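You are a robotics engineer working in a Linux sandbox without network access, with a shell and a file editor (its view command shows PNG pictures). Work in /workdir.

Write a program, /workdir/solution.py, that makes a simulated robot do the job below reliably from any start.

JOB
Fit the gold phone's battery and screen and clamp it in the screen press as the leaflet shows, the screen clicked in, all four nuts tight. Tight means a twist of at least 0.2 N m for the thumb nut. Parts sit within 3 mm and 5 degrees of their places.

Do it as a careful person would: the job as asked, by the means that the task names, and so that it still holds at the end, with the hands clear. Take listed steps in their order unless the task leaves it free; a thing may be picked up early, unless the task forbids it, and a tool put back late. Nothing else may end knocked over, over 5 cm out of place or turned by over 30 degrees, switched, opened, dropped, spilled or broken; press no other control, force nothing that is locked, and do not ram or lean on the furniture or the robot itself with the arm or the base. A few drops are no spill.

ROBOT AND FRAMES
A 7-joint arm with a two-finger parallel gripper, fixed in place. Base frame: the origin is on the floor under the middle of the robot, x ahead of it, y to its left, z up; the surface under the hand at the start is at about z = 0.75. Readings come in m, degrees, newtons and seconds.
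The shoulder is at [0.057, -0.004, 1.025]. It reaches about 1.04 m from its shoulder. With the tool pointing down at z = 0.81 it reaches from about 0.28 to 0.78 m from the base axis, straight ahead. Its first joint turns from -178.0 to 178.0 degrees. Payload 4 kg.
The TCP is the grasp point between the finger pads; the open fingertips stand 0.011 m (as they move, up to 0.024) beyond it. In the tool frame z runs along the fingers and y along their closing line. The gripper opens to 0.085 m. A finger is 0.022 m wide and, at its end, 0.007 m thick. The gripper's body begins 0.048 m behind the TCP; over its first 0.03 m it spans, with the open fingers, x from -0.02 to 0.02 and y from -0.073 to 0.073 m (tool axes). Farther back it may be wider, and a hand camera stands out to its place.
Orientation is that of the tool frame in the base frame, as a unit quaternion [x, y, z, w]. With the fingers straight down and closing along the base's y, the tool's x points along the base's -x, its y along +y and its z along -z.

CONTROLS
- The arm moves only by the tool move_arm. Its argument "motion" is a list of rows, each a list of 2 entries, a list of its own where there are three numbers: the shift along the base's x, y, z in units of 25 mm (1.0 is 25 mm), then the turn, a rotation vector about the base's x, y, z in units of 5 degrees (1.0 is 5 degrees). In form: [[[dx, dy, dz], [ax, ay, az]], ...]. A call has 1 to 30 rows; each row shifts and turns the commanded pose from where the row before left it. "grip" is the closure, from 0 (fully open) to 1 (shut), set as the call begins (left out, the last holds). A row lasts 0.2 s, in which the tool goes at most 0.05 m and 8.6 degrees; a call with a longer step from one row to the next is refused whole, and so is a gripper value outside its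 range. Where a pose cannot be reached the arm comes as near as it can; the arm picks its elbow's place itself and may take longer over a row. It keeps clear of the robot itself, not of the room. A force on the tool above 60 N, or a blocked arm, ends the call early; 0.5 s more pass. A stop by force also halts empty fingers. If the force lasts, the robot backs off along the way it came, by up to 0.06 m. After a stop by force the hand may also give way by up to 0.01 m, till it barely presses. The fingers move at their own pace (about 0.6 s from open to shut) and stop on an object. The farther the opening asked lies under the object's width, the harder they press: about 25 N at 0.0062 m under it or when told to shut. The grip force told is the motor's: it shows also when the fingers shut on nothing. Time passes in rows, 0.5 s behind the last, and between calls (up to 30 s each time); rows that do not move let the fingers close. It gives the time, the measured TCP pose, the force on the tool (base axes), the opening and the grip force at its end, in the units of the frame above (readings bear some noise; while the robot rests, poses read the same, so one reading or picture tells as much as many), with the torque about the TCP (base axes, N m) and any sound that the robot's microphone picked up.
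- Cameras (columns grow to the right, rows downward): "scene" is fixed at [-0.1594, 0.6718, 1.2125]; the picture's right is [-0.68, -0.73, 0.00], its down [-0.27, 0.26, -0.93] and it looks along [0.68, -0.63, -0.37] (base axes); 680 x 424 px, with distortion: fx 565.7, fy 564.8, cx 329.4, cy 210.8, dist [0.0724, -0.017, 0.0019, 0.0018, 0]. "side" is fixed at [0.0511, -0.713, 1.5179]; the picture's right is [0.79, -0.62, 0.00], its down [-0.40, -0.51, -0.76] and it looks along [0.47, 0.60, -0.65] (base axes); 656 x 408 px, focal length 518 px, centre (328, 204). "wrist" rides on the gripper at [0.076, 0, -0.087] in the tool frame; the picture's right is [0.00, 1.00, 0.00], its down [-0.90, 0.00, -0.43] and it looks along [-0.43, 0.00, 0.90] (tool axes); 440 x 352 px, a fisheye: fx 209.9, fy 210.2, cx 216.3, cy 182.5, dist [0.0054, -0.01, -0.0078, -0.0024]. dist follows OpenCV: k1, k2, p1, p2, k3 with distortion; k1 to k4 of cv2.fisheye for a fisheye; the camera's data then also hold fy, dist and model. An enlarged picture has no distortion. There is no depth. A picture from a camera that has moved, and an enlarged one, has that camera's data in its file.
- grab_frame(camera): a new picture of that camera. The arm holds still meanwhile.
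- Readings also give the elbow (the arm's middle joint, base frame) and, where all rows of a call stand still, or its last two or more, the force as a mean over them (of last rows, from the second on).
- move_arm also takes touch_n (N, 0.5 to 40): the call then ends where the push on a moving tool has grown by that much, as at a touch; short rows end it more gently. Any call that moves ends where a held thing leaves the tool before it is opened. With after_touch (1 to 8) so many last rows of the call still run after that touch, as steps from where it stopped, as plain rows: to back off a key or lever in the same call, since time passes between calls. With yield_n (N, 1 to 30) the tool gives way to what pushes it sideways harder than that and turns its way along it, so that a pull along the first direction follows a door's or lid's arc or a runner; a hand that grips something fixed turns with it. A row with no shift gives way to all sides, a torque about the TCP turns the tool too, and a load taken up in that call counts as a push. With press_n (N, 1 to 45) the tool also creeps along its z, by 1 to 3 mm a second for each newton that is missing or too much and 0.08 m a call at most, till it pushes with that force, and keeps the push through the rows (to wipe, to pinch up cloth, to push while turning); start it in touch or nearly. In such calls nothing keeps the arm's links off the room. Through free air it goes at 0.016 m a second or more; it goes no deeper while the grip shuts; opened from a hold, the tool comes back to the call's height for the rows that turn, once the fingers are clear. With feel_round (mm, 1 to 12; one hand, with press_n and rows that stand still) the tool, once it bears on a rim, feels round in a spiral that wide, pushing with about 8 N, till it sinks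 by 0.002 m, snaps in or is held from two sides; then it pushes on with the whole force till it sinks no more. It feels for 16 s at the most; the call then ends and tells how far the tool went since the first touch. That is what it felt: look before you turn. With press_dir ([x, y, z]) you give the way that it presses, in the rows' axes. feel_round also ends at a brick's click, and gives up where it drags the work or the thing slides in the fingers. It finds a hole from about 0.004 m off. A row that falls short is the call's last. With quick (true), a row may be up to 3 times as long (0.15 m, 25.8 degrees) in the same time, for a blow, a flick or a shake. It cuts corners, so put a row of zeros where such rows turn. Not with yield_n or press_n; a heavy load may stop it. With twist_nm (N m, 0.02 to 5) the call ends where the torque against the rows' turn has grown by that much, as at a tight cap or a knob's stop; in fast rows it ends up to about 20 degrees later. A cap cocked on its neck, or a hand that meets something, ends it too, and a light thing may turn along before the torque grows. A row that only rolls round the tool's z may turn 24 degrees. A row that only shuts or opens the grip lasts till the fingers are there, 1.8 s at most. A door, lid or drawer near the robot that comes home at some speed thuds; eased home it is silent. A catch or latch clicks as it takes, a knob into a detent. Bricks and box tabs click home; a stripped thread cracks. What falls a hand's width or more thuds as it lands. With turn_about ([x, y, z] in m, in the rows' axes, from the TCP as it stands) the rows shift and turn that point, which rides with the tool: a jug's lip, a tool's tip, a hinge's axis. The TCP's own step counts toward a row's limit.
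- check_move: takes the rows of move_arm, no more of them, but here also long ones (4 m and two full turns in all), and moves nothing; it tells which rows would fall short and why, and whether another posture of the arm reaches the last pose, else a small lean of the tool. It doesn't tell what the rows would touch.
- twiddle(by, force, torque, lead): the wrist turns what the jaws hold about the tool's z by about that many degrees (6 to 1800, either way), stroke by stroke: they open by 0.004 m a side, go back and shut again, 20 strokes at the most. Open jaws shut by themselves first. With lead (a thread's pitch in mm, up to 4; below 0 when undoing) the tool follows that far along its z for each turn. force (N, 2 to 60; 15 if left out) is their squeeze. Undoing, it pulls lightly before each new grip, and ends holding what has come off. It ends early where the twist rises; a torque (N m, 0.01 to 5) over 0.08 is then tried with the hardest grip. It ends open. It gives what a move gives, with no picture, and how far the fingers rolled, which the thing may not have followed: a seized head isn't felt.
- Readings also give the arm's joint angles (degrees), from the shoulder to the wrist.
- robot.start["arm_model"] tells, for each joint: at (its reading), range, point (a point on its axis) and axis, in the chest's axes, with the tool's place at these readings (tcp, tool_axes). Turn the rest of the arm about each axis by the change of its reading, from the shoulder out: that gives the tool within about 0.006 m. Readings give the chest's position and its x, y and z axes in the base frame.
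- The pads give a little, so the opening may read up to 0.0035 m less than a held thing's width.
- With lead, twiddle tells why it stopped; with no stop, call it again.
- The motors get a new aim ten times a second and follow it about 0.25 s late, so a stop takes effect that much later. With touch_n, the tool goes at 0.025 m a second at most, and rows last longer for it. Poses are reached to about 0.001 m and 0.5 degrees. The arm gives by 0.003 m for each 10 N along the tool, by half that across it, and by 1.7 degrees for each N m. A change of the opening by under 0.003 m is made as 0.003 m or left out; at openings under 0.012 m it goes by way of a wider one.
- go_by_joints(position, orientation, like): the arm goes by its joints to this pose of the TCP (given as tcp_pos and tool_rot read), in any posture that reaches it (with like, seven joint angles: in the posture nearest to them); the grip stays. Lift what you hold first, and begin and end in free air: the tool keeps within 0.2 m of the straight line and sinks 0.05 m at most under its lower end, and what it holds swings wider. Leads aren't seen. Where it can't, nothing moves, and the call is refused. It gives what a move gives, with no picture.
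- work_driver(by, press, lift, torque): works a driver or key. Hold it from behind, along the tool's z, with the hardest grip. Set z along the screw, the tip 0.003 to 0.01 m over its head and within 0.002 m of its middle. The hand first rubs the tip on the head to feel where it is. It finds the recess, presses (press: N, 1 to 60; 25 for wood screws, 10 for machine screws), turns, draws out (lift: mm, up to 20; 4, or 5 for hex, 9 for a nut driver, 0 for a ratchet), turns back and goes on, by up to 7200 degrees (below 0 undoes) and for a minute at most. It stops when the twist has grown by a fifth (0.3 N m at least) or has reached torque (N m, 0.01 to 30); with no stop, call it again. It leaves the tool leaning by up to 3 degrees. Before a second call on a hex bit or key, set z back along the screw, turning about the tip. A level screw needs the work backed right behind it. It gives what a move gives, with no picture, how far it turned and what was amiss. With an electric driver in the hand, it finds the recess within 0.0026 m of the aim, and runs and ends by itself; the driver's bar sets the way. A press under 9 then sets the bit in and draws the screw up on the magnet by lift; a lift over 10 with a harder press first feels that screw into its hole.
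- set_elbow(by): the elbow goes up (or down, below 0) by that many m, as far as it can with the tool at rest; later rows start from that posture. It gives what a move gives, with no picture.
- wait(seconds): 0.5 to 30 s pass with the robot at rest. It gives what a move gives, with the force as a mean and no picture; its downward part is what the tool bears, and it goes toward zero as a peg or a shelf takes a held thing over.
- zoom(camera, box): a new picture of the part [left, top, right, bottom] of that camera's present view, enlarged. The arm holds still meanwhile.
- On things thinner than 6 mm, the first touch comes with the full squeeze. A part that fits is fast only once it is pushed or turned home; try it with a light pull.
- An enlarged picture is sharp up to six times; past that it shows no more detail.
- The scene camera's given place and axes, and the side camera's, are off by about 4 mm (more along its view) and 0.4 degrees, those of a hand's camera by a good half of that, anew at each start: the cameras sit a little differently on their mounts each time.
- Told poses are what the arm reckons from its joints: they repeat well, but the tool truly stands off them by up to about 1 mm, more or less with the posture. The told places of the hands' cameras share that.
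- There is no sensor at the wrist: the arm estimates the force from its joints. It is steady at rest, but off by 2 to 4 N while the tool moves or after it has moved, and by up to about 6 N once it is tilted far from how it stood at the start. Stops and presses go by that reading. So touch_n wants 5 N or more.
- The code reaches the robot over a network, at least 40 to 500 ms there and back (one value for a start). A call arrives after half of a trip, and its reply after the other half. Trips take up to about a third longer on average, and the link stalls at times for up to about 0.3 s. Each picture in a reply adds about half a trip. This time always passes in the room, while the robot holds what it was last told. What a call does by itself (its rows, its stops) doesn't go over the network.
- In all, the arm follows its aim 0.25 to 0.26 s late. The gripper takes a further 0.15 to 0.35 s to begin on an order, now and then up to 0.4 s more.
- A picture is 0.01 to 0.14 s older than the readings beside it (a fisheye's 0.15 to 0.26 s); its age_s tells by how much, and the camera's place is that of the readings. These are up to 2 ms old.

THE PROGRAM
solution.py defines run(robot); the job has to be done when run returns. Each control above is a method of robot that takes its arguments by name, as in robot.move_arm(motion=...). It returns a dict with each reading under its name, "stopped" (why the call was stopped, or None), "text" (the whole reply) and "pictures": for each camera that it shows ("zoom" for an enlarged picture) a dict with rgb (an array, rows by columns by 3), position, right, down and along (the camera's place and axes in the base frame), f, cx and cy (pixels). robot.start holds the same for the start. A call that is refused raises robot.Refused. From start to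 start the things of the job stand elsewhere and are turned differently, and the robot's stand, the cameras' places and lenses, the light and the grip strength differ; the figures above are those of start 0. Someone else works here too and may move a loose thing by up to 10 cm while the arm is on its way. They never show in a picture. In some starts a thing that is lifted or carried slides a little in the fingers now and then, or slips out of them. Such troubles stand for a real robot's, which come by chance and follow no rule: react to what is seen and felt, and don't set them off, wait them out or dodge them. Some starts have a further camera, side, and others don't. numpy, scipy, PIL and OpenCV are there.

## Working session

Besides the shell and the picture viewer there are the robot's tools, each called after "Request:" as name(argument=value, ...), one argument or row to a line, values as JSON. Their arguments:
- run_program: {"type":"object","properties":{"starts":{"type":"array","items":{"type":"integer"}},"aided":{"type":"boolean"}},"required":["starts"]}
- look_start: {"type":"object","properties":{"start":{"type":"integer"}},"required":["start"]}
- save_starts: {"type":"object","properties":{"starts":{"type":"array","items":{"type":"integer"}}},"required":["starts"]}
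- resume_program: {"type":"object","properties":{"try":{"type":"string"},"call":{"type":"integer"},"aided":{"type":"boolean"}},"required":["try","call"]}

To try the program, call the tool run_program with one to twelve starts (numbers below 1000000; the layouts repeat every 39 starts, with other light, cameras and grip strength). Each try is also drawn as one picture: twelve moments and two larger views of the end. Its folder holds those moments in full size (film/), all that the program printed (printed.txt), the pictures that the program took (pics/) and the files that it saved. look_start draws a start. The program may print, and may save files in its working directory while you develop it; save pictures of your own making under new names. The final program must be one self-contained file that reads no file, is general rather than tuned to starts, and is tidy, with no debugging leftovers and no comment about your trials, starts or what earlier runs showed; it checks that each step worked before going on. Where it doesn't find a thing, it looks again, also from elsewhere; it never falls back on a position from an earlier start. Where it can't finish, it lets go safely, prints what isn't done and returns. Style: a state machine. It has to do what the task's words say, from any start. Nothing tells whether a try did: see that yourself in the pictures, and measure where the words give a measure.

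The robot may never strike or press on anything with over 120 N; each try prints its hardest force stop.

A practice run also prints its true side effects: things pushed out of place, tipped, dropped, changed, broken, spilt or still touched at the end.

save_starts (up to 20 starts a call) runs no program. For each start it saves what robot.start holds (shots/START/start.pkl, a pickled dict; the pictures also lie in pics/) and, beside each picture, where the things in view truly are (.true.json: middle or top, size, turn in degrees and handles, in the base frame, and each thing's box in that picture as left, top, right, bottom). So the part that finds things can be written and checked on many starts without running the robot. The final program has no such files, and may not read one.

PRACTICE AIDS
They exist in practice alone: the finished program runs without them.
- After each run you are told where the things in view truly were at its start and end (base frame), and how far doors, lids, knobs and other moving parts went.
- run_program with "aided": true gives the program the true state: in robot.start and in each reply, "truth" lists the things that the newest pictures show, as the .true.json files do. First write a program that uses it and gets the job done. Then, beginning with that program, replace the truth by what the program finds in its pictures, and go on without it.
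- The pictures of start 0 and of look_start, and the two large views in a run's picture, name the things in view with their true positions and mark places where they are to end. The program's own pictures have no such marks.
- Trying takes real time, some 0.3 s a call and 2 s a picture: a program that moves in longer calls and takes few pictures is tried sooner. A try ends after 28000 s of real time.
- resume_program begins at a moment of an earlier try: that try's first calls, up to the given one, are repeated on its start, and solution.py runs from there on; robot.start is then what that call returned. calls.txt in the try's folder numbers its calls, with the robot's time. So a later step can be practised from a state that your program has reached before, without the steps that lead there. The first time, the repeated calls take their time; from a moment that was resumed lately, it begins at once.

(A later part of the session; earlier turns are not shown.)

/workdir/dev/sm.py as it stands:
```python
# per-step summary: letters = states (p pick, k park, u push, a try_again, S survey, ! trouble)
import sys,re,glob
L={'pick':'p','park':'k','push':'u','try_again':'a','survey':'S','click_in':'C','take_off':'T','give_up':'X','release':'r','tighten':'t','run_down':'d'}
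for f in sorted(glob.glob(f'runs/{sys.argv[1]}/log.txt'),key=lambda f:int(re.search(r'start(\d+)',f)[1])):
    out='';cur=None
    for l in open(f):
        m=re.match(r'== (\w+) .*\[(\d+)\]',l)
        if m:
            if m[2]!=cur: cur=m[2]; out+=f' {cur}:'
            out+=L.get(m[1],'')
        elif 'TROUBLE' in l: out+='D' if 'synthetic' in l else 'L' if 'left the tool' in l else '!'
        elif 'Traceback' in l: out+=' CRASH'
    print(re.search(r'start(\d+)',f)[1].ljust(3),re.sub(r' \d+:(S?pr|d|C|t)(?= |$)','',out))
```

Request:
run_program(
  starts=[1,3,10,11,6,4,13,12,15,16,17,18],
  aided=true,
)

```text
start 1: the program ran to its end; ended at 1330 s after 684 calls; force stops 0; side effects: none; picture: runs/020_start1/film.png
truly, at the start (base frame, m): corner stop middle [0.49, 0.227, 0.765], turned 0.0 degrees; corner stop middle [0.444, 0.02, 0.762], turned -25.0 degrees; corner stop middle [0.621, -0.055, 0.762], turned 43.0 degrees; corner stop middle [0.344, 0.092, 0.765], turned -101.0 degrees; silicone pad middle [0.456, 0.135, 0.763], turned -90.0 degrees; phone body middle [0.544, 0.135, 0.765], turned -90.0 degrees; slim battery middle [0.626, 0.135, 0.763], turned -90.0 degrees; rubber cushion middle [0.472, -0.28, 0.764], turned -90.0 degrees; pressure plate middle [0.56, -0.28, 0.765], turned -90.0 degrees; clamp bar middle [0.408, -0.078, 0.756], turned 161.0 degrees; clamp bar middle [0.623, -0.401, 0.759], turned -111.0 degrees; phone screen middle [0.386, -0.28, 0.762], turned -90.0 degrees; thumb nut middle [0.575, 0.237, 0.761], turned 114.0 degrees; thumb nut middle [0.347, 0.022, 0.758], turned 164.0 degrees; thumb nut middle [0.615, 0.018, 0.758], turned -150.0 degrees; thumb nut middle [0.539, 0.039, 0.758],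 turned -171.0 degrees
truly, at the end (base frame, m): corner stop middle [0.506, -0.135, 0.776], turned 0.0 degrees; corner stop middle [0.561, -0.134, 0.776], turned 90.0 degrees; corner stop middle [0.561, -0.016, 0.776], turned -179.0 degrees; corner stop middle [0.505, -0.015, 0.776], turned -90.0 degrees; silicone pad middle [0.534, -0.075, 0.766], turned -90.0 degrees; phone body middle [0.384, 0.171, 0.757], turned 91.0 degrees; slim battery middle [0.626, 0.135, 0.763], turned -90.0 degrees; rubber cushion middle [0.472, -0.28, 0.764], turned -90.0 degrees; pressure plate middle [0.56, -0.28, 0.765], turned -90.0 degrees; clamp bar middle [0.408, -0.078, 0.756], turned 161.0 degrees; clamp bar middle [0.623, -0.401, 0.759], turned -111.0 degrees; phone screen middle [0.386, -0.28, 0.762], turned -90.0 degrees; thumb nut middle [0.575, 0.237, 0.761], turned 114.0 degrees; thumb nut middle [0.347, 0.022, 0.758], turned 164.0 degrees; thumb nut middle [0.615, 0.018, 0.758], turned -150.0 degrees; thumb nut middle [0.539, 0.039, 0.758], turned -171.0 degrees
Not done: fit phone body, fit battery, fit screen, click in screen, fi

start 3: the program ran to its end; ended at 1597 s after 860 calls; force stops 0; side effects: none; picture: runs/020_start3/film.png
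truly, at the start (base frame, m): corner stop middle [0.437, -0.146, 0.762], turned -137.0 degrees; corner stop middle [0.393, -0.024, 0.765], turned 11.0 degrees; corner stop middle [0.477, -0.21, 0.762], turned -59.0 degrees; corner stop middle [0.401, -0.236, 0.762], turned -89.0 degrees; silicone pad middle [0.495, 0.039, 0.763], turned -89.0 degrees; phone body middle [0.583, 0.04, 0.765], turned -89.0 degrees; slim battery middle [0.665, 0.041, 0.763], turned -89.0 degrees; rubber cushion middle [0.522, -0.38, 0.764], turned -90.0 degrees; pressure plate middle [0.61, -0.38, 0.765], turned -90.0 degrees; clamp bar middle [0.489, -0.538, 0.758], turned 165.0 degrees; clamp bar middle [0.685, -0.526, 0.759], turned -142.0 degrees; phone screen middle [0.436, -0.38, 0.762], turned -90.0 degrees; thumb nut middle [0.688, -0.106, 0.758], turned -4.0 degrees; thumb nut middle [0.415, -0.073, 0.758], turned 74.0 degrees; thumb nut middle [0.682, 0.175, 0.761], turned -72.0 degrees; thumb nut middle [0.578, -0.062, 0.758], turned 0.0 degrees
truly, at the end (base frame, m): corner stop middle [0.611, -0.235, 0.776], turned 91.0 degrees; corner stop middle [0.556, -0.115, 0.776], turned -90.0 degrees; corner stop middle [0.611, -0.115, 0.776], turned -179.0 degrees; corner stop middle [0.555, -0.234, 0.776], turned 1.0 degrees; silicone pad middle [0.583, -0.175, 0.766], turned -90.0 degrees; phone body middle [0.429, -0.182, 0.754], turned 63.0 degrees; slim battery middle [0.665, 0.041, 0.763], turned -89.0 degrees; rubber cushion middle [0.522, -0.38, 0.764], turned -90.0 degrees; pressure plate middle [0.61, -0.38, 0.765], turned -90.0 degrees; clamp bar middle [0.489, -0.538, 0.758], turned 165.0 degrees; clamp bar middle [0.685, -0.526, 0.759], turned -142.0 degrees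; phone screen middle [0.436, -0.38, 0.762], turned -90.0 degrees; thumb nut middle [0.688, -0.106, 0.758], turned -4.0 degrees; thumb nut middle [0.415, -0.073, 0.758], turned 74.0 degrees; thumb nut middle [0.682, 0.175, 0.761], turned -72.0 degrees; thumb nut middle [0.578, -0.062, 0.758], turned 0.0 degrees
Not done: fit phone body, fit battery, fit screen, click in screen, fi

start 10: the program ran to its end; ended at 1230 s after 830 calls; force stops 0; side effects: none; picture: runs/020_start10/film.png
truly, at the start (base frame, m): corner stop middle [0.459, -0.132, 0.762], turned 47.0 degrees; corner stop middle [0.653, -0.096, 0.765], turned -1.0 degrees; corner stop middle [0.773, 0.04, 0.762], turned -32.0 degrees; corner stop middle [0.382, 0.102, 0.764], turned 59.0 degrees; silicone pad middle [0.506, -0.015, 0.763], turned -90.0 degrees; phone body middle [0.594, -0.015, 0.765], turned -90.0 degrees; slim battery middle [0.676, -0.015, 0.763], turned -90.0 degrees; rubber cushion middle [0.504, -0.439, 0.764], turned -90.0 degrees; pressure plate middle [0.592, -0.439, 0.765], turned -90.0 degrees; clamp bar middle [0.664, -0.447, 0.759], turned 168.0 degrees; clamp bar middle [0.647, -0.582, 0.759], turned 101.0 degrees; phone screen middle [0.418, -0.439, 0.762], turned -90.0 degrees; thumb nut middle [0.423, -0.202, 0.758], turned -5.0 degrees; thumb nut middle [0.408, -0.001, 0.761], turned 4.0 degrees; thumb nut middle [0.699, 0.058, 0.761], turned 83.0 degrees; thumb nut middle [0.665, 0.135, 0.761], turned -69.0 degrees
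truly, at the end (base frame, m): corner stop middle [0.611, -0.284, 0.776], turned 90.0 degrees; corner stop middle [0.611, -0.165, 0.776], turned -179.0 degrees; corner stop middle [0.556, -0.166, 0.776], turned -91.0 degrees; corner stop middle [0.555, -0.284, 0.776], turned 0.0 degrees; silicone pad middle [0.583, -0.225, 0.766], turned 90.0 degrees; phone body middle [0.584, -0.225, 0.773], turned -90.0 degrees; slim battery middle [0.448, -0.136, 0.752], turned -30.0 degrees; rubber cushion middle [0.504, -0.439, 0.764], turned -90.0 degrees; pressure plate middle [0.592, -0.439, 0.765], turned -90.0 degrees; clamp bar middle [0.664, -0.447, 0.759], turned 168.0 degrees; clamp bar middle [0.647, -0.582, 0.759], turned 101.0 degrees; phone screen middle [0.418, -0.439, 0.762], turned -90.0 degrees; thumb nut middle [0.423, -0.202, 0.758], turned -5.0 degrees; thumb nut middle [0.408, -0.001, 0.761], turned 4.0 degrees; thumb nut middle [0.699, 0.058, 0.761], turned 83.0 degrees; thumb nut middle [0.665, 0.135, 0.761], turned -69.0 degrees
Not done: fit battery, fit screen, click in screen, fit cushion, fit p

start 11: the program ran to its end; ended at 1463 s after 777 calls; force stops 0; side effects: none; picture: runs/020_start11/film.png
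truly, at the start (base frame, m): corner stop middle [0.265, 0.362, 0.765], turned -92.0 degrees; corner stop middle [0.585, 0.339, 0.762], turned -128.0 degrees; corner stop middle [0.508, 0.158, 0.762], turned 90.0 degrees; corner stop middle [0.67, 0.295, 0.762], turned 9.0 degrees; silicone pad middle [0.39, 0.313, 0.763], turned -46.0 degrees; phone body middle [0.453, 0.374, 0.765], turned -46.0 degrees; slim battery middle [0.512, 0.431, 0.763], turned -46.0 degrees; rubber cushion middle [0.709, 0.03, 0.764], turned -45.0 degrees; pressure plate middle [0.771, 0.092, 0.765], turned -45.0 degrees; clamp bar middle [0.784, -0.136, 0.758], turned -25.0 degrees; clamp bar middle [0.914, 0.11, 0.759], turned -59.0 degrees; phone screen middle [0.648, -0.031, 0.762], turned -45.0 degrees; thumb nut middle [0.389, 0.207, 0.761], turned 152.0 degrees; thumb nut middle [0.328, 0.297, 0.761], turned -41.0 degrees; thumb nut middle [0.356, 0.468, 0.761], turned -75.0 degrees; thumb nut middle [0.521, 0.534, 0.758], turned 85.0 degrees
truly, at the end (base frame, m): corner stop middle [0.629, 0.156, 0.776], turned 47.0 degrees; corner stop middle [0.584, 0.279, 0.776], turned -137.0 degrees; corner stop middle [0.545, 0.24, 0.776], turned -45.0 degrees; corner stop middle [0.668, 0.195, 0.776], turned 135.0 degrees; silicone pad middle [0.606, 0.218, 0.766], turned -45.0 degrees; phone body middle [0.486, 0.149, 0.754], turned 135.0 degrees; slim battery middle [0.512, 0.431, 0.763], turned -46.0 degrees; rubber cushion middle [0.709, 0.03, 0.764], turned -45.0 degrees; pressure plate middle [0.771, 0.092, 0.765], turned -45.0 degrees; clamp bar middle [0.784, -0.136, 0.758], turned -25.0 degrees; clamp bar middle [0.914, 0.11, 0.759], turned -59.0 degrees; phone screen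 middle [0.648, -0.031, 0.762], turned -45.0 degrees; thumb nut middle [0.389, 0.207, 0.761], turned 152.0 degrees; thumb nut middle [0.328, 0.297, 0.761], turned -41.0 degrees; thumb nut middle [0.356, 0.468, 0.761], turned -75.0 degrees; thumb nut middle [0.521, 0.534, 0.758], turned 85.0 degrees
Not done: fit phone body, fit battery, fit screen, click in screen, fi

start 6: the program ran to its end; ended at 1615 s after 897 calls; force stops 0; side effects: none; picture: runs/020_start6/film.png
truly, at the start (base frame, m): corner stop middle [0.51, 0.065, 0.762], turned 142.0 degrees; corner stop middle [0.808, 0.325, 0.765], turned 80.0 degrees; corner stop middle [0.732, 0.298, 0.765], turned -12.0 degrees; corner stop middle [0.544, -0.013, 0.762], turned 64.0 degrees; silicone pad middle [0.606, 0.185, 0.763], turned -90.0 degrees; phone body middle [0.694, 0.185, 0.765], turned -90.0 degrees; slim battery middle [0.776, 0.185, 0.763], turned -90.0 degrees; rubber cushion middle [0.615, -0.232, 0.764], turned -91.0 degrees; pressure plate middle [0.703, -0.233, 0.765], turned -91.0 degrees; clamp bar middle [0.534, -0.343, 0.759], turned 68.0 degrees; clamp bar middle [0.784, -0.361, 0.759], turned 142.0 degrees; phone screen middle [0.529, -0.231, 0.762], turned -91.0 degrees; thumb nut middle [0.468, 0.286, 0.758], turned 73.0 degrees; thumb nut middle [0.769, 0.096, 0.761], turned -38.0 degrees; thumb nut middle [0.562, 0.061, 0.758], turned -24.0 degrees; thumb nut middle [0.54, 0.131, 0.761], turned -157.0 degrees
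truly, at the end (base frame, m): corner stop middle [0.655, 0.035, 0.776], turned -90.0 degrees; corner stop middle [0.656, -0.084, 0.776], turned -1.0 degrees; corner stop middle [0.732, 0.298, 0.765], turned -12.0 degrees; corner stop middle [0.711, -0.084, 0.776], turned 90.0 degrees; silicone pad middle [0.684, -0.025, 0.766], turned -90.0 degrees; phone body middle [0.549, -0.056, 0.754], turned 91.0 degrees; slim battery middle [0.776, 0.185, 0.763], turned -90.0 degrees; rubber cushion middle [0.615, -0.232, 0.764], turned -91.0 degrees; pressure plate middle [0.703, -0.233, 0.765], turned -91.0 degrees; clamp bar middle [0.534, -0.343, 0.759], turned 68.0 degrees; clamp bar middle [0.784, -0.361, 0.759], turned 142.0 degrees; phone screen middle [0.529, -0.231, 0.762], turned -91.0 degrees; thumb nut middle [0.468, 0.286, 0.758], turned 73.0 degrees; thumb nut middle [0.769, 0.096, 0.761], turned -38.0 degrees; thumb nut middle [0.562, 0.061, 0.758], turned -24.0 degrees; thumb nut middle [0.54, 0.131, 0.761], turned -157.0 degrees
Not done: fit phone body, fit battery, fit screen, click in screen, fi

start 4: the program ran to its end; ended at 677 s after 407 calls; force stops 0; side effects: none; picture: runs/020_start4/film.png
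truly, at the start (base frame, m): corner stop middle [0.372, 0.265, 0.762], turned -76.0 degrees; corner stop middle [0.392, 0.015, 0.762], turned -10.0 degrees; corner stop middle [0.461, -0.147, 0.762], turned 122.0 degrees; corner stop middle [0.398, -0.125, 0.762], turned 152.0 degrees; silicone pad middle [0.506, 0.135, 0.763], turned -90.0 degrees; phone body middle [0.594, 0.135, 0.765], turned -90.0 degrees; slim battery middle [0.676, 0.135, 0.763], turned -90.0 degrees; rubber cushion middle [0.519, -0.285, 0.764], turned -91.0 degrees; pressure plate middle [0.607, -0.286, 0.765], turned -91.0 degrees; clamp bar middle [0.502, -0.42, 0.759], turned 27.0 degrees; clamp bar middle [0.678, -0.448, 0.758], turned 152.0 degrees; phone screen middle [0.433, -0.283, 0.762], turned -91.0 degrees; thumb nut middle [0.384, 0.168, 0.758], turned -59.0 degrees; thumb nut middle [0.437, -0.049, 0.758], turned 78.0 degrees; thumb nut middle [0.464, 0.272, 0.761], turned 74.0 degrees; thumb nut middle [0.708, 0.211, 0.761], turned -36.0 degrees
truly, at the end (base frame, m): corner stop middle [0.372, 0.265, 0.762], turned -76.0 degrees; corner stop middle [0.556, -0.134, 0.776], turned 0.0 degrees; corner stop middle [0.556, -0.015, 0.776], turned -90.0 degrees; corner stop middle [0.611, -0.134, 0.776], turned 89.0 degrees; silicone pad middle [0.584, -0.075, 0.766], turned -90.0 degrees; phone body middle [0.434, 0.05, 0.756], turned 90.0 degrees; slim battery middle [0.676, 0.135, 0.763], turned -90.0 degrees; rubber cushion middle [0.519, -0.285, 0.764], turned -91.0 degrees; pressure plate middle [0.607, -0.286, 0.765], turned -91.0 degrees; clamp bar middle [0.502, -0.42, 0.759], turned 27.0 degrees; clamp bar middle [0.678, -0.448, 0.758], turned 152.0 degrees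; phone screen middle [0.433, -0.283, 0.762], turned -91.0 degrees; thumb nut middle [0.384, 0.168, 0.758], turned -59.0 degrees; thumb nut middle [0.437, -0.049, 0.758], turned 78.0 degrees; thumb nut middle [0.464, 0.272, 0.761], turned 74.0 degrees; thumb nut middle [0.708, 0.211, 0.761], turned -36.0 degrees
Not done: fit phone body, fit battery, fit screen, click in screen, fi

start 13: the program ran to its end; ended at 1536 s after 839 calls; force stops 0; side effects: none; picture: runs/020_start13/film.png
truly, at the start (base frame, m): corner stop middle [0.48, 0.166, 0.765], turned 8.0 degrees; corner stop middle [0.428, 0.302, 0.763], turned 36.0 degrees; corner stop middle [0.494, -0.016, 0.762], turned 162.0 degrees; corner stop middle [0.728, -0.002, 0.762], turned -168.0 degrees; silicone pad middle [0.556, 0.185, 0.763], turned -90.0 degrees; phone body middle [0.644, 0.185, 0.765], turned -90.0 degrees; slim battery middle [0.726, 0.185, 0.763], turned -90.0 degrees; rubber cushion middle [0.554, -0.22, 0.764], turned -90.0 degrees; pressure plate middle [0.642, -0.221, 0.765], turned -90.0 degrees; clamp bar middle [0.629, -0.384, 0.758], turned -142.0 degrees; clamp bar middle [0.756, -0.336, 0.759], turned -56.0 degrees; phone screen middle [0.468, -0.219, 0.762], turned -90.0 degrees; thumb nut middle [0.536, 0.341, 0.758], turned 126.0 degrees; thumb nut middle [0.862, 0.247, 0.758], turned 79.0 degrees; thumb nut middle [0.644, 0.094, 0.758], turned -6.0 degrees; thumb nut middle [0.752, 0.288, 0.761], turned -121.0 degrees
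truly, at the end (base frame, m): corner stop middle [0.605, 0.034, 0.776], turned -90.0 degrees; corner stop middle [0.606, -0.085, 0.776], turned 0.0 degrees; corner stop middle [0.661, -0.084, 0.776], turned 90.0 degrees; corner stop middle [0.661, 0.034, 0.776], turned -180.0 degrees; silicone pad middle [0.633, -0.025, 0.766], turned -90.0 degrees; phone body middle [0.486, 0.124, 0.757], turned 87.0 degrees; slim battery middle [0.726, 0.185, 0.763], turned -90.0 degrees; rubber cushion middle [0.554, -0.22, 0.764], turned -90.0 degrees; pressure plate middle [0.642, -0.221, 0.765], turned -90.0 degrees; clamp bar middle [0.629, -0.384, 0.758], turned -142.0 degrees; clamp bar middle [0.756, -0.336, 0.759], turned -56.0 degrees; phone screen middle [0.468, -0.219, 0.762], turned -90.0 degrees; thumb nut middle [0.536, 0.341, 0.758], turned 126.0 degrees; thumb nut middle [0.862, 0.247, 0.758], turned 79.0 degrees; thumb nut middle [0.644, 0.094, 0.758], turned -6.0 degrees; thumb nut middle [0.752, 0.288, 0.761], turned -121.0 degrees
Not done: fit phone body, fit battery, fit screen, click in screen, fi

start 12: the program ran to its end; ended at 1782 s after 872 calls; force stops 0; side effects: none; picture: runs/020_start12/film.png
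truly, at the start (base frame, m): corner stop middle [0.67, 0.084, 0.765], turned -173.0 degrees; corner stop middle [0.54, -0.15, 0.762], turned 30.0 degrees; corner stop middle [0.426, 0.089, 0.762], turned -57.0 degrees; corner stop middle [0.501, -0.288, 0.762], turned 147.0 degrees; silicone pad middle [0.556, -0.015, 0.763], turned -90.0 degrees; phone body middle [0.644, -0.015, 0.765], turned -90.0 degrees; slim battery middle [0.726, -0.015, 0.763], turned -90.0 degrees; rubber cushion middle [0.566, -0.434, 0.764], turned -89.0 degrees; pressure plate middle [0.654, -0.433, 0.765], turned -89.0 degrees; clamp bar middle [0.59, -0.577, 0.759], turned 151.0 degrees; clamp bar middle [0.719, -0.604, 0.758], turned 149.0 degrees; phone screen middle [0.48, -0.436, 0.762], turned -89.0 degrees; thumb nut middle [0.438, -0.206, 0.758], turned 19.0 degrees; thumb nut middle [0.725, 0.136, 0.758], turned 6.0 degrees; thumb nut middle [0.706, -0.102, 0.759], turned 112.0 degrees; thumb nut middle [0.485, 0.134, 0.761], turned -22.0 degrees
truly, at the end (base frame, m): corner stop middle [0.605, -0.165, 0.776], turned -91.0 degrees; corner stop middle [0.661, -0.165, 0.776], turned 180.0 degrees; corner stop middle [0.606, -0.284, 0.776], turned 0.0 degrees; corner stop middle [0.661, -0.284, 0.776], turned 90.0 degrees; silicone pad middle [0.633, -0.225, 0.766], turned -90.0 degrees; phone body middle [0.454, -0.278, 0.754], turned 29.0 degrees; slim battery middle [0.726, -0.015, 0.763], turned -90.0 degrees; rubber cushion middle [0.566, -0.434, 0.764], turned -89.0 degrees; pressure plate middle [0.654, -0.433, 0.765], turned -89.0 degrees; clamp bar middle [0.59, -0.577, 0.759], turned 151.0 degrees; clamp bar middle [0.719, -0.604, 0.758], turned 149.0 degrees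; phone screen middle [0.48, -0.436, 0.762], turned -89.0 degrees; thumb nut middle [0.438, -0.206, 0.758], turned 19.0 degrees; thumb nut middle [0.725, 0.136, 0.758], turned 6.0 degrees; thumb nut middle [0.706, -0.102, 0.759], turned 112.0 degrees; thumb nut middle [0.485, 0.134, 0.761], turned -22.0 degrees
Not done: fit phone body, fit battery, fit screen, click in screen, fi

start 15: the program ran to its end; ended at 1463 s after 832 calls; force stops 0; side effects: none; picture: runs/020_start15/film.png
truly, at the start (base frame, m): corner stop middle [0.418, 0.156, 0.765], turned 94.0 degrees; corner stop middle [0.489, 0.187, 0.764], turned 107.0 degrees; corner stop middle [0.578, 0.171, 0.765], turned -90.0 degrees; corner stop middle [0.438, 0.088, 0.765], turned -165.0 degrees; silicone pad middle [0.506, 0.035, 0.763], turned -90.0 degrees; phone body middle [0.594, 0.035, 0.765], turned -90.0 degrees; slim battery middle [0.676, 0.035, 0.763], turned -90.0 degrees; rubber cushion middle [0.522, -0.38, 0.764], turned -90.0 degrees; pressure plate middle [0.61, -0.38, 0.765], turned -90.0 degrees; clamp bar middle [0.449, -0.22, 0.756], turned 52.0 degrees; clamp bar middle [0.686, -0.428, 0.759], turned -14.0 degrees; phone screen middle [0.436, -0.38, 0.762], turned -90.0 degrees; thumb nut middle [0.437, -0.115, 0.758], turned -20.0 degrees; thumb nut middle [0.377, -0.042, 0.758], turned -7.0 degrees; thumb nut middle [0.368, 0.131, 0.758], turned 91.0 degrees; thumb nut middle [0.484, 0.132, 0.761], turned -26.0 degrees
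truly, at the end (base frame, m): corner stop middle [0.556, -0.116, 0.776], turned -90.0 degrees; corner stop middle [0.556, -0.234, 0.776], turned 0.0 degrees; corner stop middle [0.611, -0.234, 0.776], turned 90.0 degrees; corner stop middle [0.611, -0.116, 0.776], turned -180.0 degrees; silicone pad middle [0.583, -0.175, 0.766], turned -90.0 degrees; phone body middle [0.583, 0.207, 0.756], turned -90.0 degrees; slim battery middle [0.676, 0.035, 0.763], turned -90.0 degrees; rubber cushion middle [0.522, -0.38, 0.764], turned -90.0 degrees; pressure plate middle [0.61, -0.38, 0.765], turned -90.0 degrees; clamp bar middle [0.449, -0.22, 0.756], turned 52.0 degrees; clamp bar middle [0.686, -0.428, 0.759], turned -14.0 degrees; phone screen middle [0.436, -0.38, 0.762], turned -90.0 degrees; thumb nut middle [0.437, -0.115, 0.758], turned -20.0 degrees; thumb nut middle [0.377, -0.042, 0.758], turned -7.0 degrees; thumb nut middle [0.368, 0.131, 0.758], turned 91.0 degrees; thumb nut middle [0.484, 0.132, 0.761], turned -26.0 degrees
Not done: fit phone body, fit battery, fit screen, click in screen, fi

start 16: the program ran to its end; ended at 1313 s after 722 calls; force stops 0; side effects: none; picture: runs/020_start16/film.png
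truly, at the start (base frame, m): corner stop middle [0.322, 0.036, 0.762], turned 85.0 degrees; corner stop middle [0.377, -0.002, 0.765], turned -88.0 degrees; corner stop middle [0.401, -0.173, 0.762], turned -83.0 degrees; corner stop middle [0.43, -0.123, 0.762], turned -29.0 degrees; silicone pad middle [0.456, 0.035, 0.763], turned -90.0 degrees; phone body middle [0.544, 0.035, 0.765], turned -90.0 degrees; slim battery middle [0.626, 0.035, 0.763], turned -90.0 degrees; rubber cushion middle [0.455, -0.383, 0.764], turned -91.0 degrees; pressure plate middle [0.543, -0.384, 0.765], turned -91.0 degrees; clamp bar middle [0.469, -0.508, 0.759], turned -79.0 degrees; clamp bar middle [0.627, -0.212, 0.756], turned 2.0 degrees; phone screen middle [0.369, -0.383, 0.762], turned -91.0 degrees; thumb nut middle [0.349, 0.087, 0.761], turned -91.0 degrees; thumb nut middle [0.324, 0.19, 0.758], turned -100.0 degrees; thumb nut middle [0.638, 0.14, 0.761], turned -110.0 degrees; thumb nut middle [0.728, 0.094, 0.758], turned -27.0 degrees
truly, at the end (base frame, m): corner stop middle [0.506, -0.234, 0.776], turned 0.0 degrees; corner stop middle [0.377, -0.002, 0.765], turned -88.0 degrees; corner stop middle [0.506, -0.115, 0.776], turned -89.0 degrees; corner stop middle [0.561, -0.234, 0.776], turned 90.0 degrees; silicone pad middle [0.534, -0.175, 0.766], turned -90.0 degrees; phone body middle [0.4, -0.121, 0.759], turned 89.0 degrees; slim battery middle [0.387, -0.112, 0.756], turned 93.0 degrees; rubber cushion middle [0.455, -0.383, 0.764], turned -91.0 degrees; pressure plate middle [0.543, -0.384, 0.765], turned -91.0 degrees; clamp bar middle [0.469, -0.508, 0.759], turned -79.0 degrees; clamp bar middle [0.627, -0.212, 0.756], turned 2.0 degrees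; phone screen middle [0.401, -0.094, 0.753], turned 91.0 degrees; thumb nut middle [0.349, 0.087, 0.761], turned -91.0 degrees; thumb nut middle [0.324, 0.19, 0.758], turned -100.0 degrees; thumb nut middle [0.638, 0.14, 0.761], turned -110.0 degrees; thumb nut middle [0.728, 0.094, 0.758], turned -27.0 degrees
Not done: fit screen, click in screen, fit cushion, fit pressure plate

start 17: the program ran to its end; ended at 1223 s after 674 calls; force stops 0; side effects: none; picture: runs/020_start17/film.png
truly, at the start (base frame, m): corner stop middle [0.435, 0.168, 0.764], turned -82.0 degrees; corner stop middle [0.423, -0.163, 0.762], turned 122.0 degrees; corner stop middle [0.532, -0.143, 0.762], turned -154.0 degrees; corner stop middle [0.481, -0.243, 0.762], turned -74.0 degrees; silicone pad middle [0.556, 0.035, 0.763], turned -90.0 degrees; phone body middle [0.644, 0.035, 0.765], turned -90.0 degrees; slim battery middle [0.726, 0.035, 0.763], turned -90.0 degrees; rubber cushion middle [0.572, -0.38, 0.764], turned -90.0 degrees; pressure plate middle [0.66, -0.38, 0.765], turned -90.0 degrees; clamp bar middle [0.549, -0.539, 0.758], turned -9.0 degrees; clamp bar middle [0.753, -0.493, 0.759], turned -147.0 degrees; phone screen middle [0.486, -0.38, 0.762], turned -90.0 degrees; thumb nut middle [0.488, -0.092, 0.758], turned 61.0 degrees; thumb nut middle [0.478, -0.177, 0.758], turned -110.0 degrees; thumb nut middle [0.737, -0.086, 0.758], turned 150.0 degrees; thumb nut middle [0.45, 0.081, 0.761], turned -34.0 degrees
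truly, at the end (base frame, m): corner stop middle [0.605, -0.234, 0.776], turned 0.0 degrees; corner stop middle [0.605, -0.115, 0.776], turned -91.0 degrees; corner stop middle [0.66, -0.115, 0.776], turned 180.0 degrees; corner stop middle [0.66, -0.235, 0.776], turned 91.0 degrees; silicone pad middle [0.633, -0.175, 0.766], turned -90.0 degrees; phone body middle [0.633, -0.175, 0.773], turned -90.0 degrees; slim battery middle [0.722, 0.053, 0.763], turned -81.0 degrees; rubber cushion middle [0.572, -0.38, 0.764], turned -90.0 degrees; pressure plate middle [0.66, -0.38, 0.765], turned -90.0 degrees; clamp bar middle [0.549, -0.539, 0.758], turned -9.0 degrees; clamp bar middle [0.753, -0.493, 0.759], turned -147.0 degrees; phone screen middle [0.486, -0.38, 0.762], turned -90.0 degrees; thumb nut middle [0.488, -0.092, 0.758], turned 61.0 degrees; thumb nut middle [0.478, -0.177, 0.758], turned -110.0 degrees; thumb nut middle [0.737, -0.086, 0.758], turned 150.0 degrees; thumb nut middle [0.45, 0.081, 0.761], turned -34.0 degrees
Not done: fit battery, fit screen, click in screen, fit cushion, fit p

start 18: the program ran to its end; ended at 2686 s after 1143 calls; force stops 0; side effects: none; picture: runs/020_start18/film.png
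truly, at the start (base frame, m): corner stop middle [0.522, 0.269, 0.765], turned 18.0 degrees; corner stop middle [0.487, -0.01, 0.762], turned 66.0 degrees; corner stop middle [0.383, 0.303, 0.762], turned -53.0 degrees; corner stop middle [0.656, 0.2, 0.765], turned 77.0 degrees; silicone pad middle [0.506, 0.135, 0.763], turned -90.0 degrees; phone body middle [0.594, 0.135, 0.765], turned -90.0 degrees; slim battery middle [0.676, 0.135, 0.763], turned -90.0 degrees; rubber cushion middle [0.512, -0.261, 0.764], turned -94.0 degrees; pressure plate middle [0.599, -0.268, 0.765], turned -94.0 degrees; clamp bar middle [0.576, -0.428, 0.758], turned -132.0 degrees; clamp bar middle [0.684, -0.307, 0.759], turned 175.0 degrees; phone screen middle [0.426, -0.255, 0.762], turned -94.0 degrees; thumb nut middle [0.459, -0.101, 0.758], turned -74.0 degrees; thumb nut middle [0.601, 0.267, 0.761], turned 7.0 degrees; thumb nut middle [0.424, -0.018, 0.758], turned 56.0 degrees; thumb nut middle [0.595, 0.037, 0.758], turned 8.0 degrees
truly, at the end (base frame, m): corner stop middle [0.555, -0.015, 0.776], turned -90.0 degrees; corner stop middle [0.611, -0.015, 0.776], turned 180.0 degrees; corner stop middle [0.556, -0.135, 0.776], turned -1.0 degrees; corner stop middle [0.611, -0.134, 0.776], turned 90.0 degrees; silicone pad middle [0.583, -0.075, 0.766], turned -90.0 degrees; phone body middle [0.583, -0.075, 0.772], turned -90.0 degrees; slim battery middle [0.576, -0.084, 0.772], turned -90.0 degrees; rubber cushion middle [0.584, -0.074, 0.779], turned -90.0 degrees; pressure plate middle [0.584, -0.074, 0.787], turned 90.0 degrees; clamp bar middle [0.583, -0.103, 0.797], turned -90.0 degrees; clamp bar middle [0.583, -0.046, 0.797], turned -90.0 degrees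; phone screen middle [0.583, -0.075, 0.775], turned -89.0 degrees; thumb nut middle [0.631, -0.103, 0.811], turned -171.0 degrees; thumb nut middle [0.535, -0.103, 0.811], turned -82.0 degrees; thumb nut middle [0.535, -0.047, 0.811], turned -58.0 degrees; thumb nut middle [0.631, -0.047, 0.811], turned 31.0 degrees
The phone is assembled and clamped, and all four nuts are tight.
```

```bash
cd /workdir; python dev/sm.py '020*'
```

```text
1    4:pDpkpDpkpr 5:pk!S!S!S!S!S!S!S!S!S!S!S!S!S!S!X
3    0:Sp!!Spr 4:pD 5:pk!S!S!S!S!S!S!S!S!S!S!S!S!S!S!X
4    2:!Spr 5:pk!S!S!X
6    1:!Spr 3:pkpr 5:pk!S!S!S!S!S!S!S!S!S!S!S!S!S!S!X
10   2:pkpr 4:pDpkpDpr 5:pDpDpr 6:pkpkpkpkupkpkpkpkpkuupkpkpkX
11   4:pD 5:pk!S!S!S!S!S!S!S!S!S!S!S!S!S!S!X
12   0:Spkpr 4:pLp!pkpr 5:pk!S!S!S!S!S!S!S!S!S!S!S!S!S!S!X
13   0:Spkpr 5:pk!S!S!S!S!S!S!S!S!S!S!S!S!S!S!X
15   5:pk!S!S!S!S!S!S!S!S!S!S!S!S!S!S!X
16   1:!Spr 5:pkLpLpkpr 6:pru!S 7:prpk!S!S!S!!!!!!!!!!!X
17   0:Spar 6:pkpkpkpkuupkpkpkuupkpkpkuX
18   0:SpLpr 1:pkpr 6:pLprpLp! 17:pLpkpLpr 19:pLpr
```

```bash
cd /workdir && wc -l src/*.py && ls runs | tail -15
```

```text
  178 src/p1_core.py
  324 src/p2_shapes.py
  273 src/p3_vision.py
  224 src/p4_arm.py
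  468 src/p5_plan.py
  467 src/p6_job.py
 1934 total
019_start7
019_start8
019_start9
020_start1
020_start10
020_start11
020_start12
020_start13
020_start15
020_start16
020_start17
020_start18
020_start3
020_start4
020_start6
```

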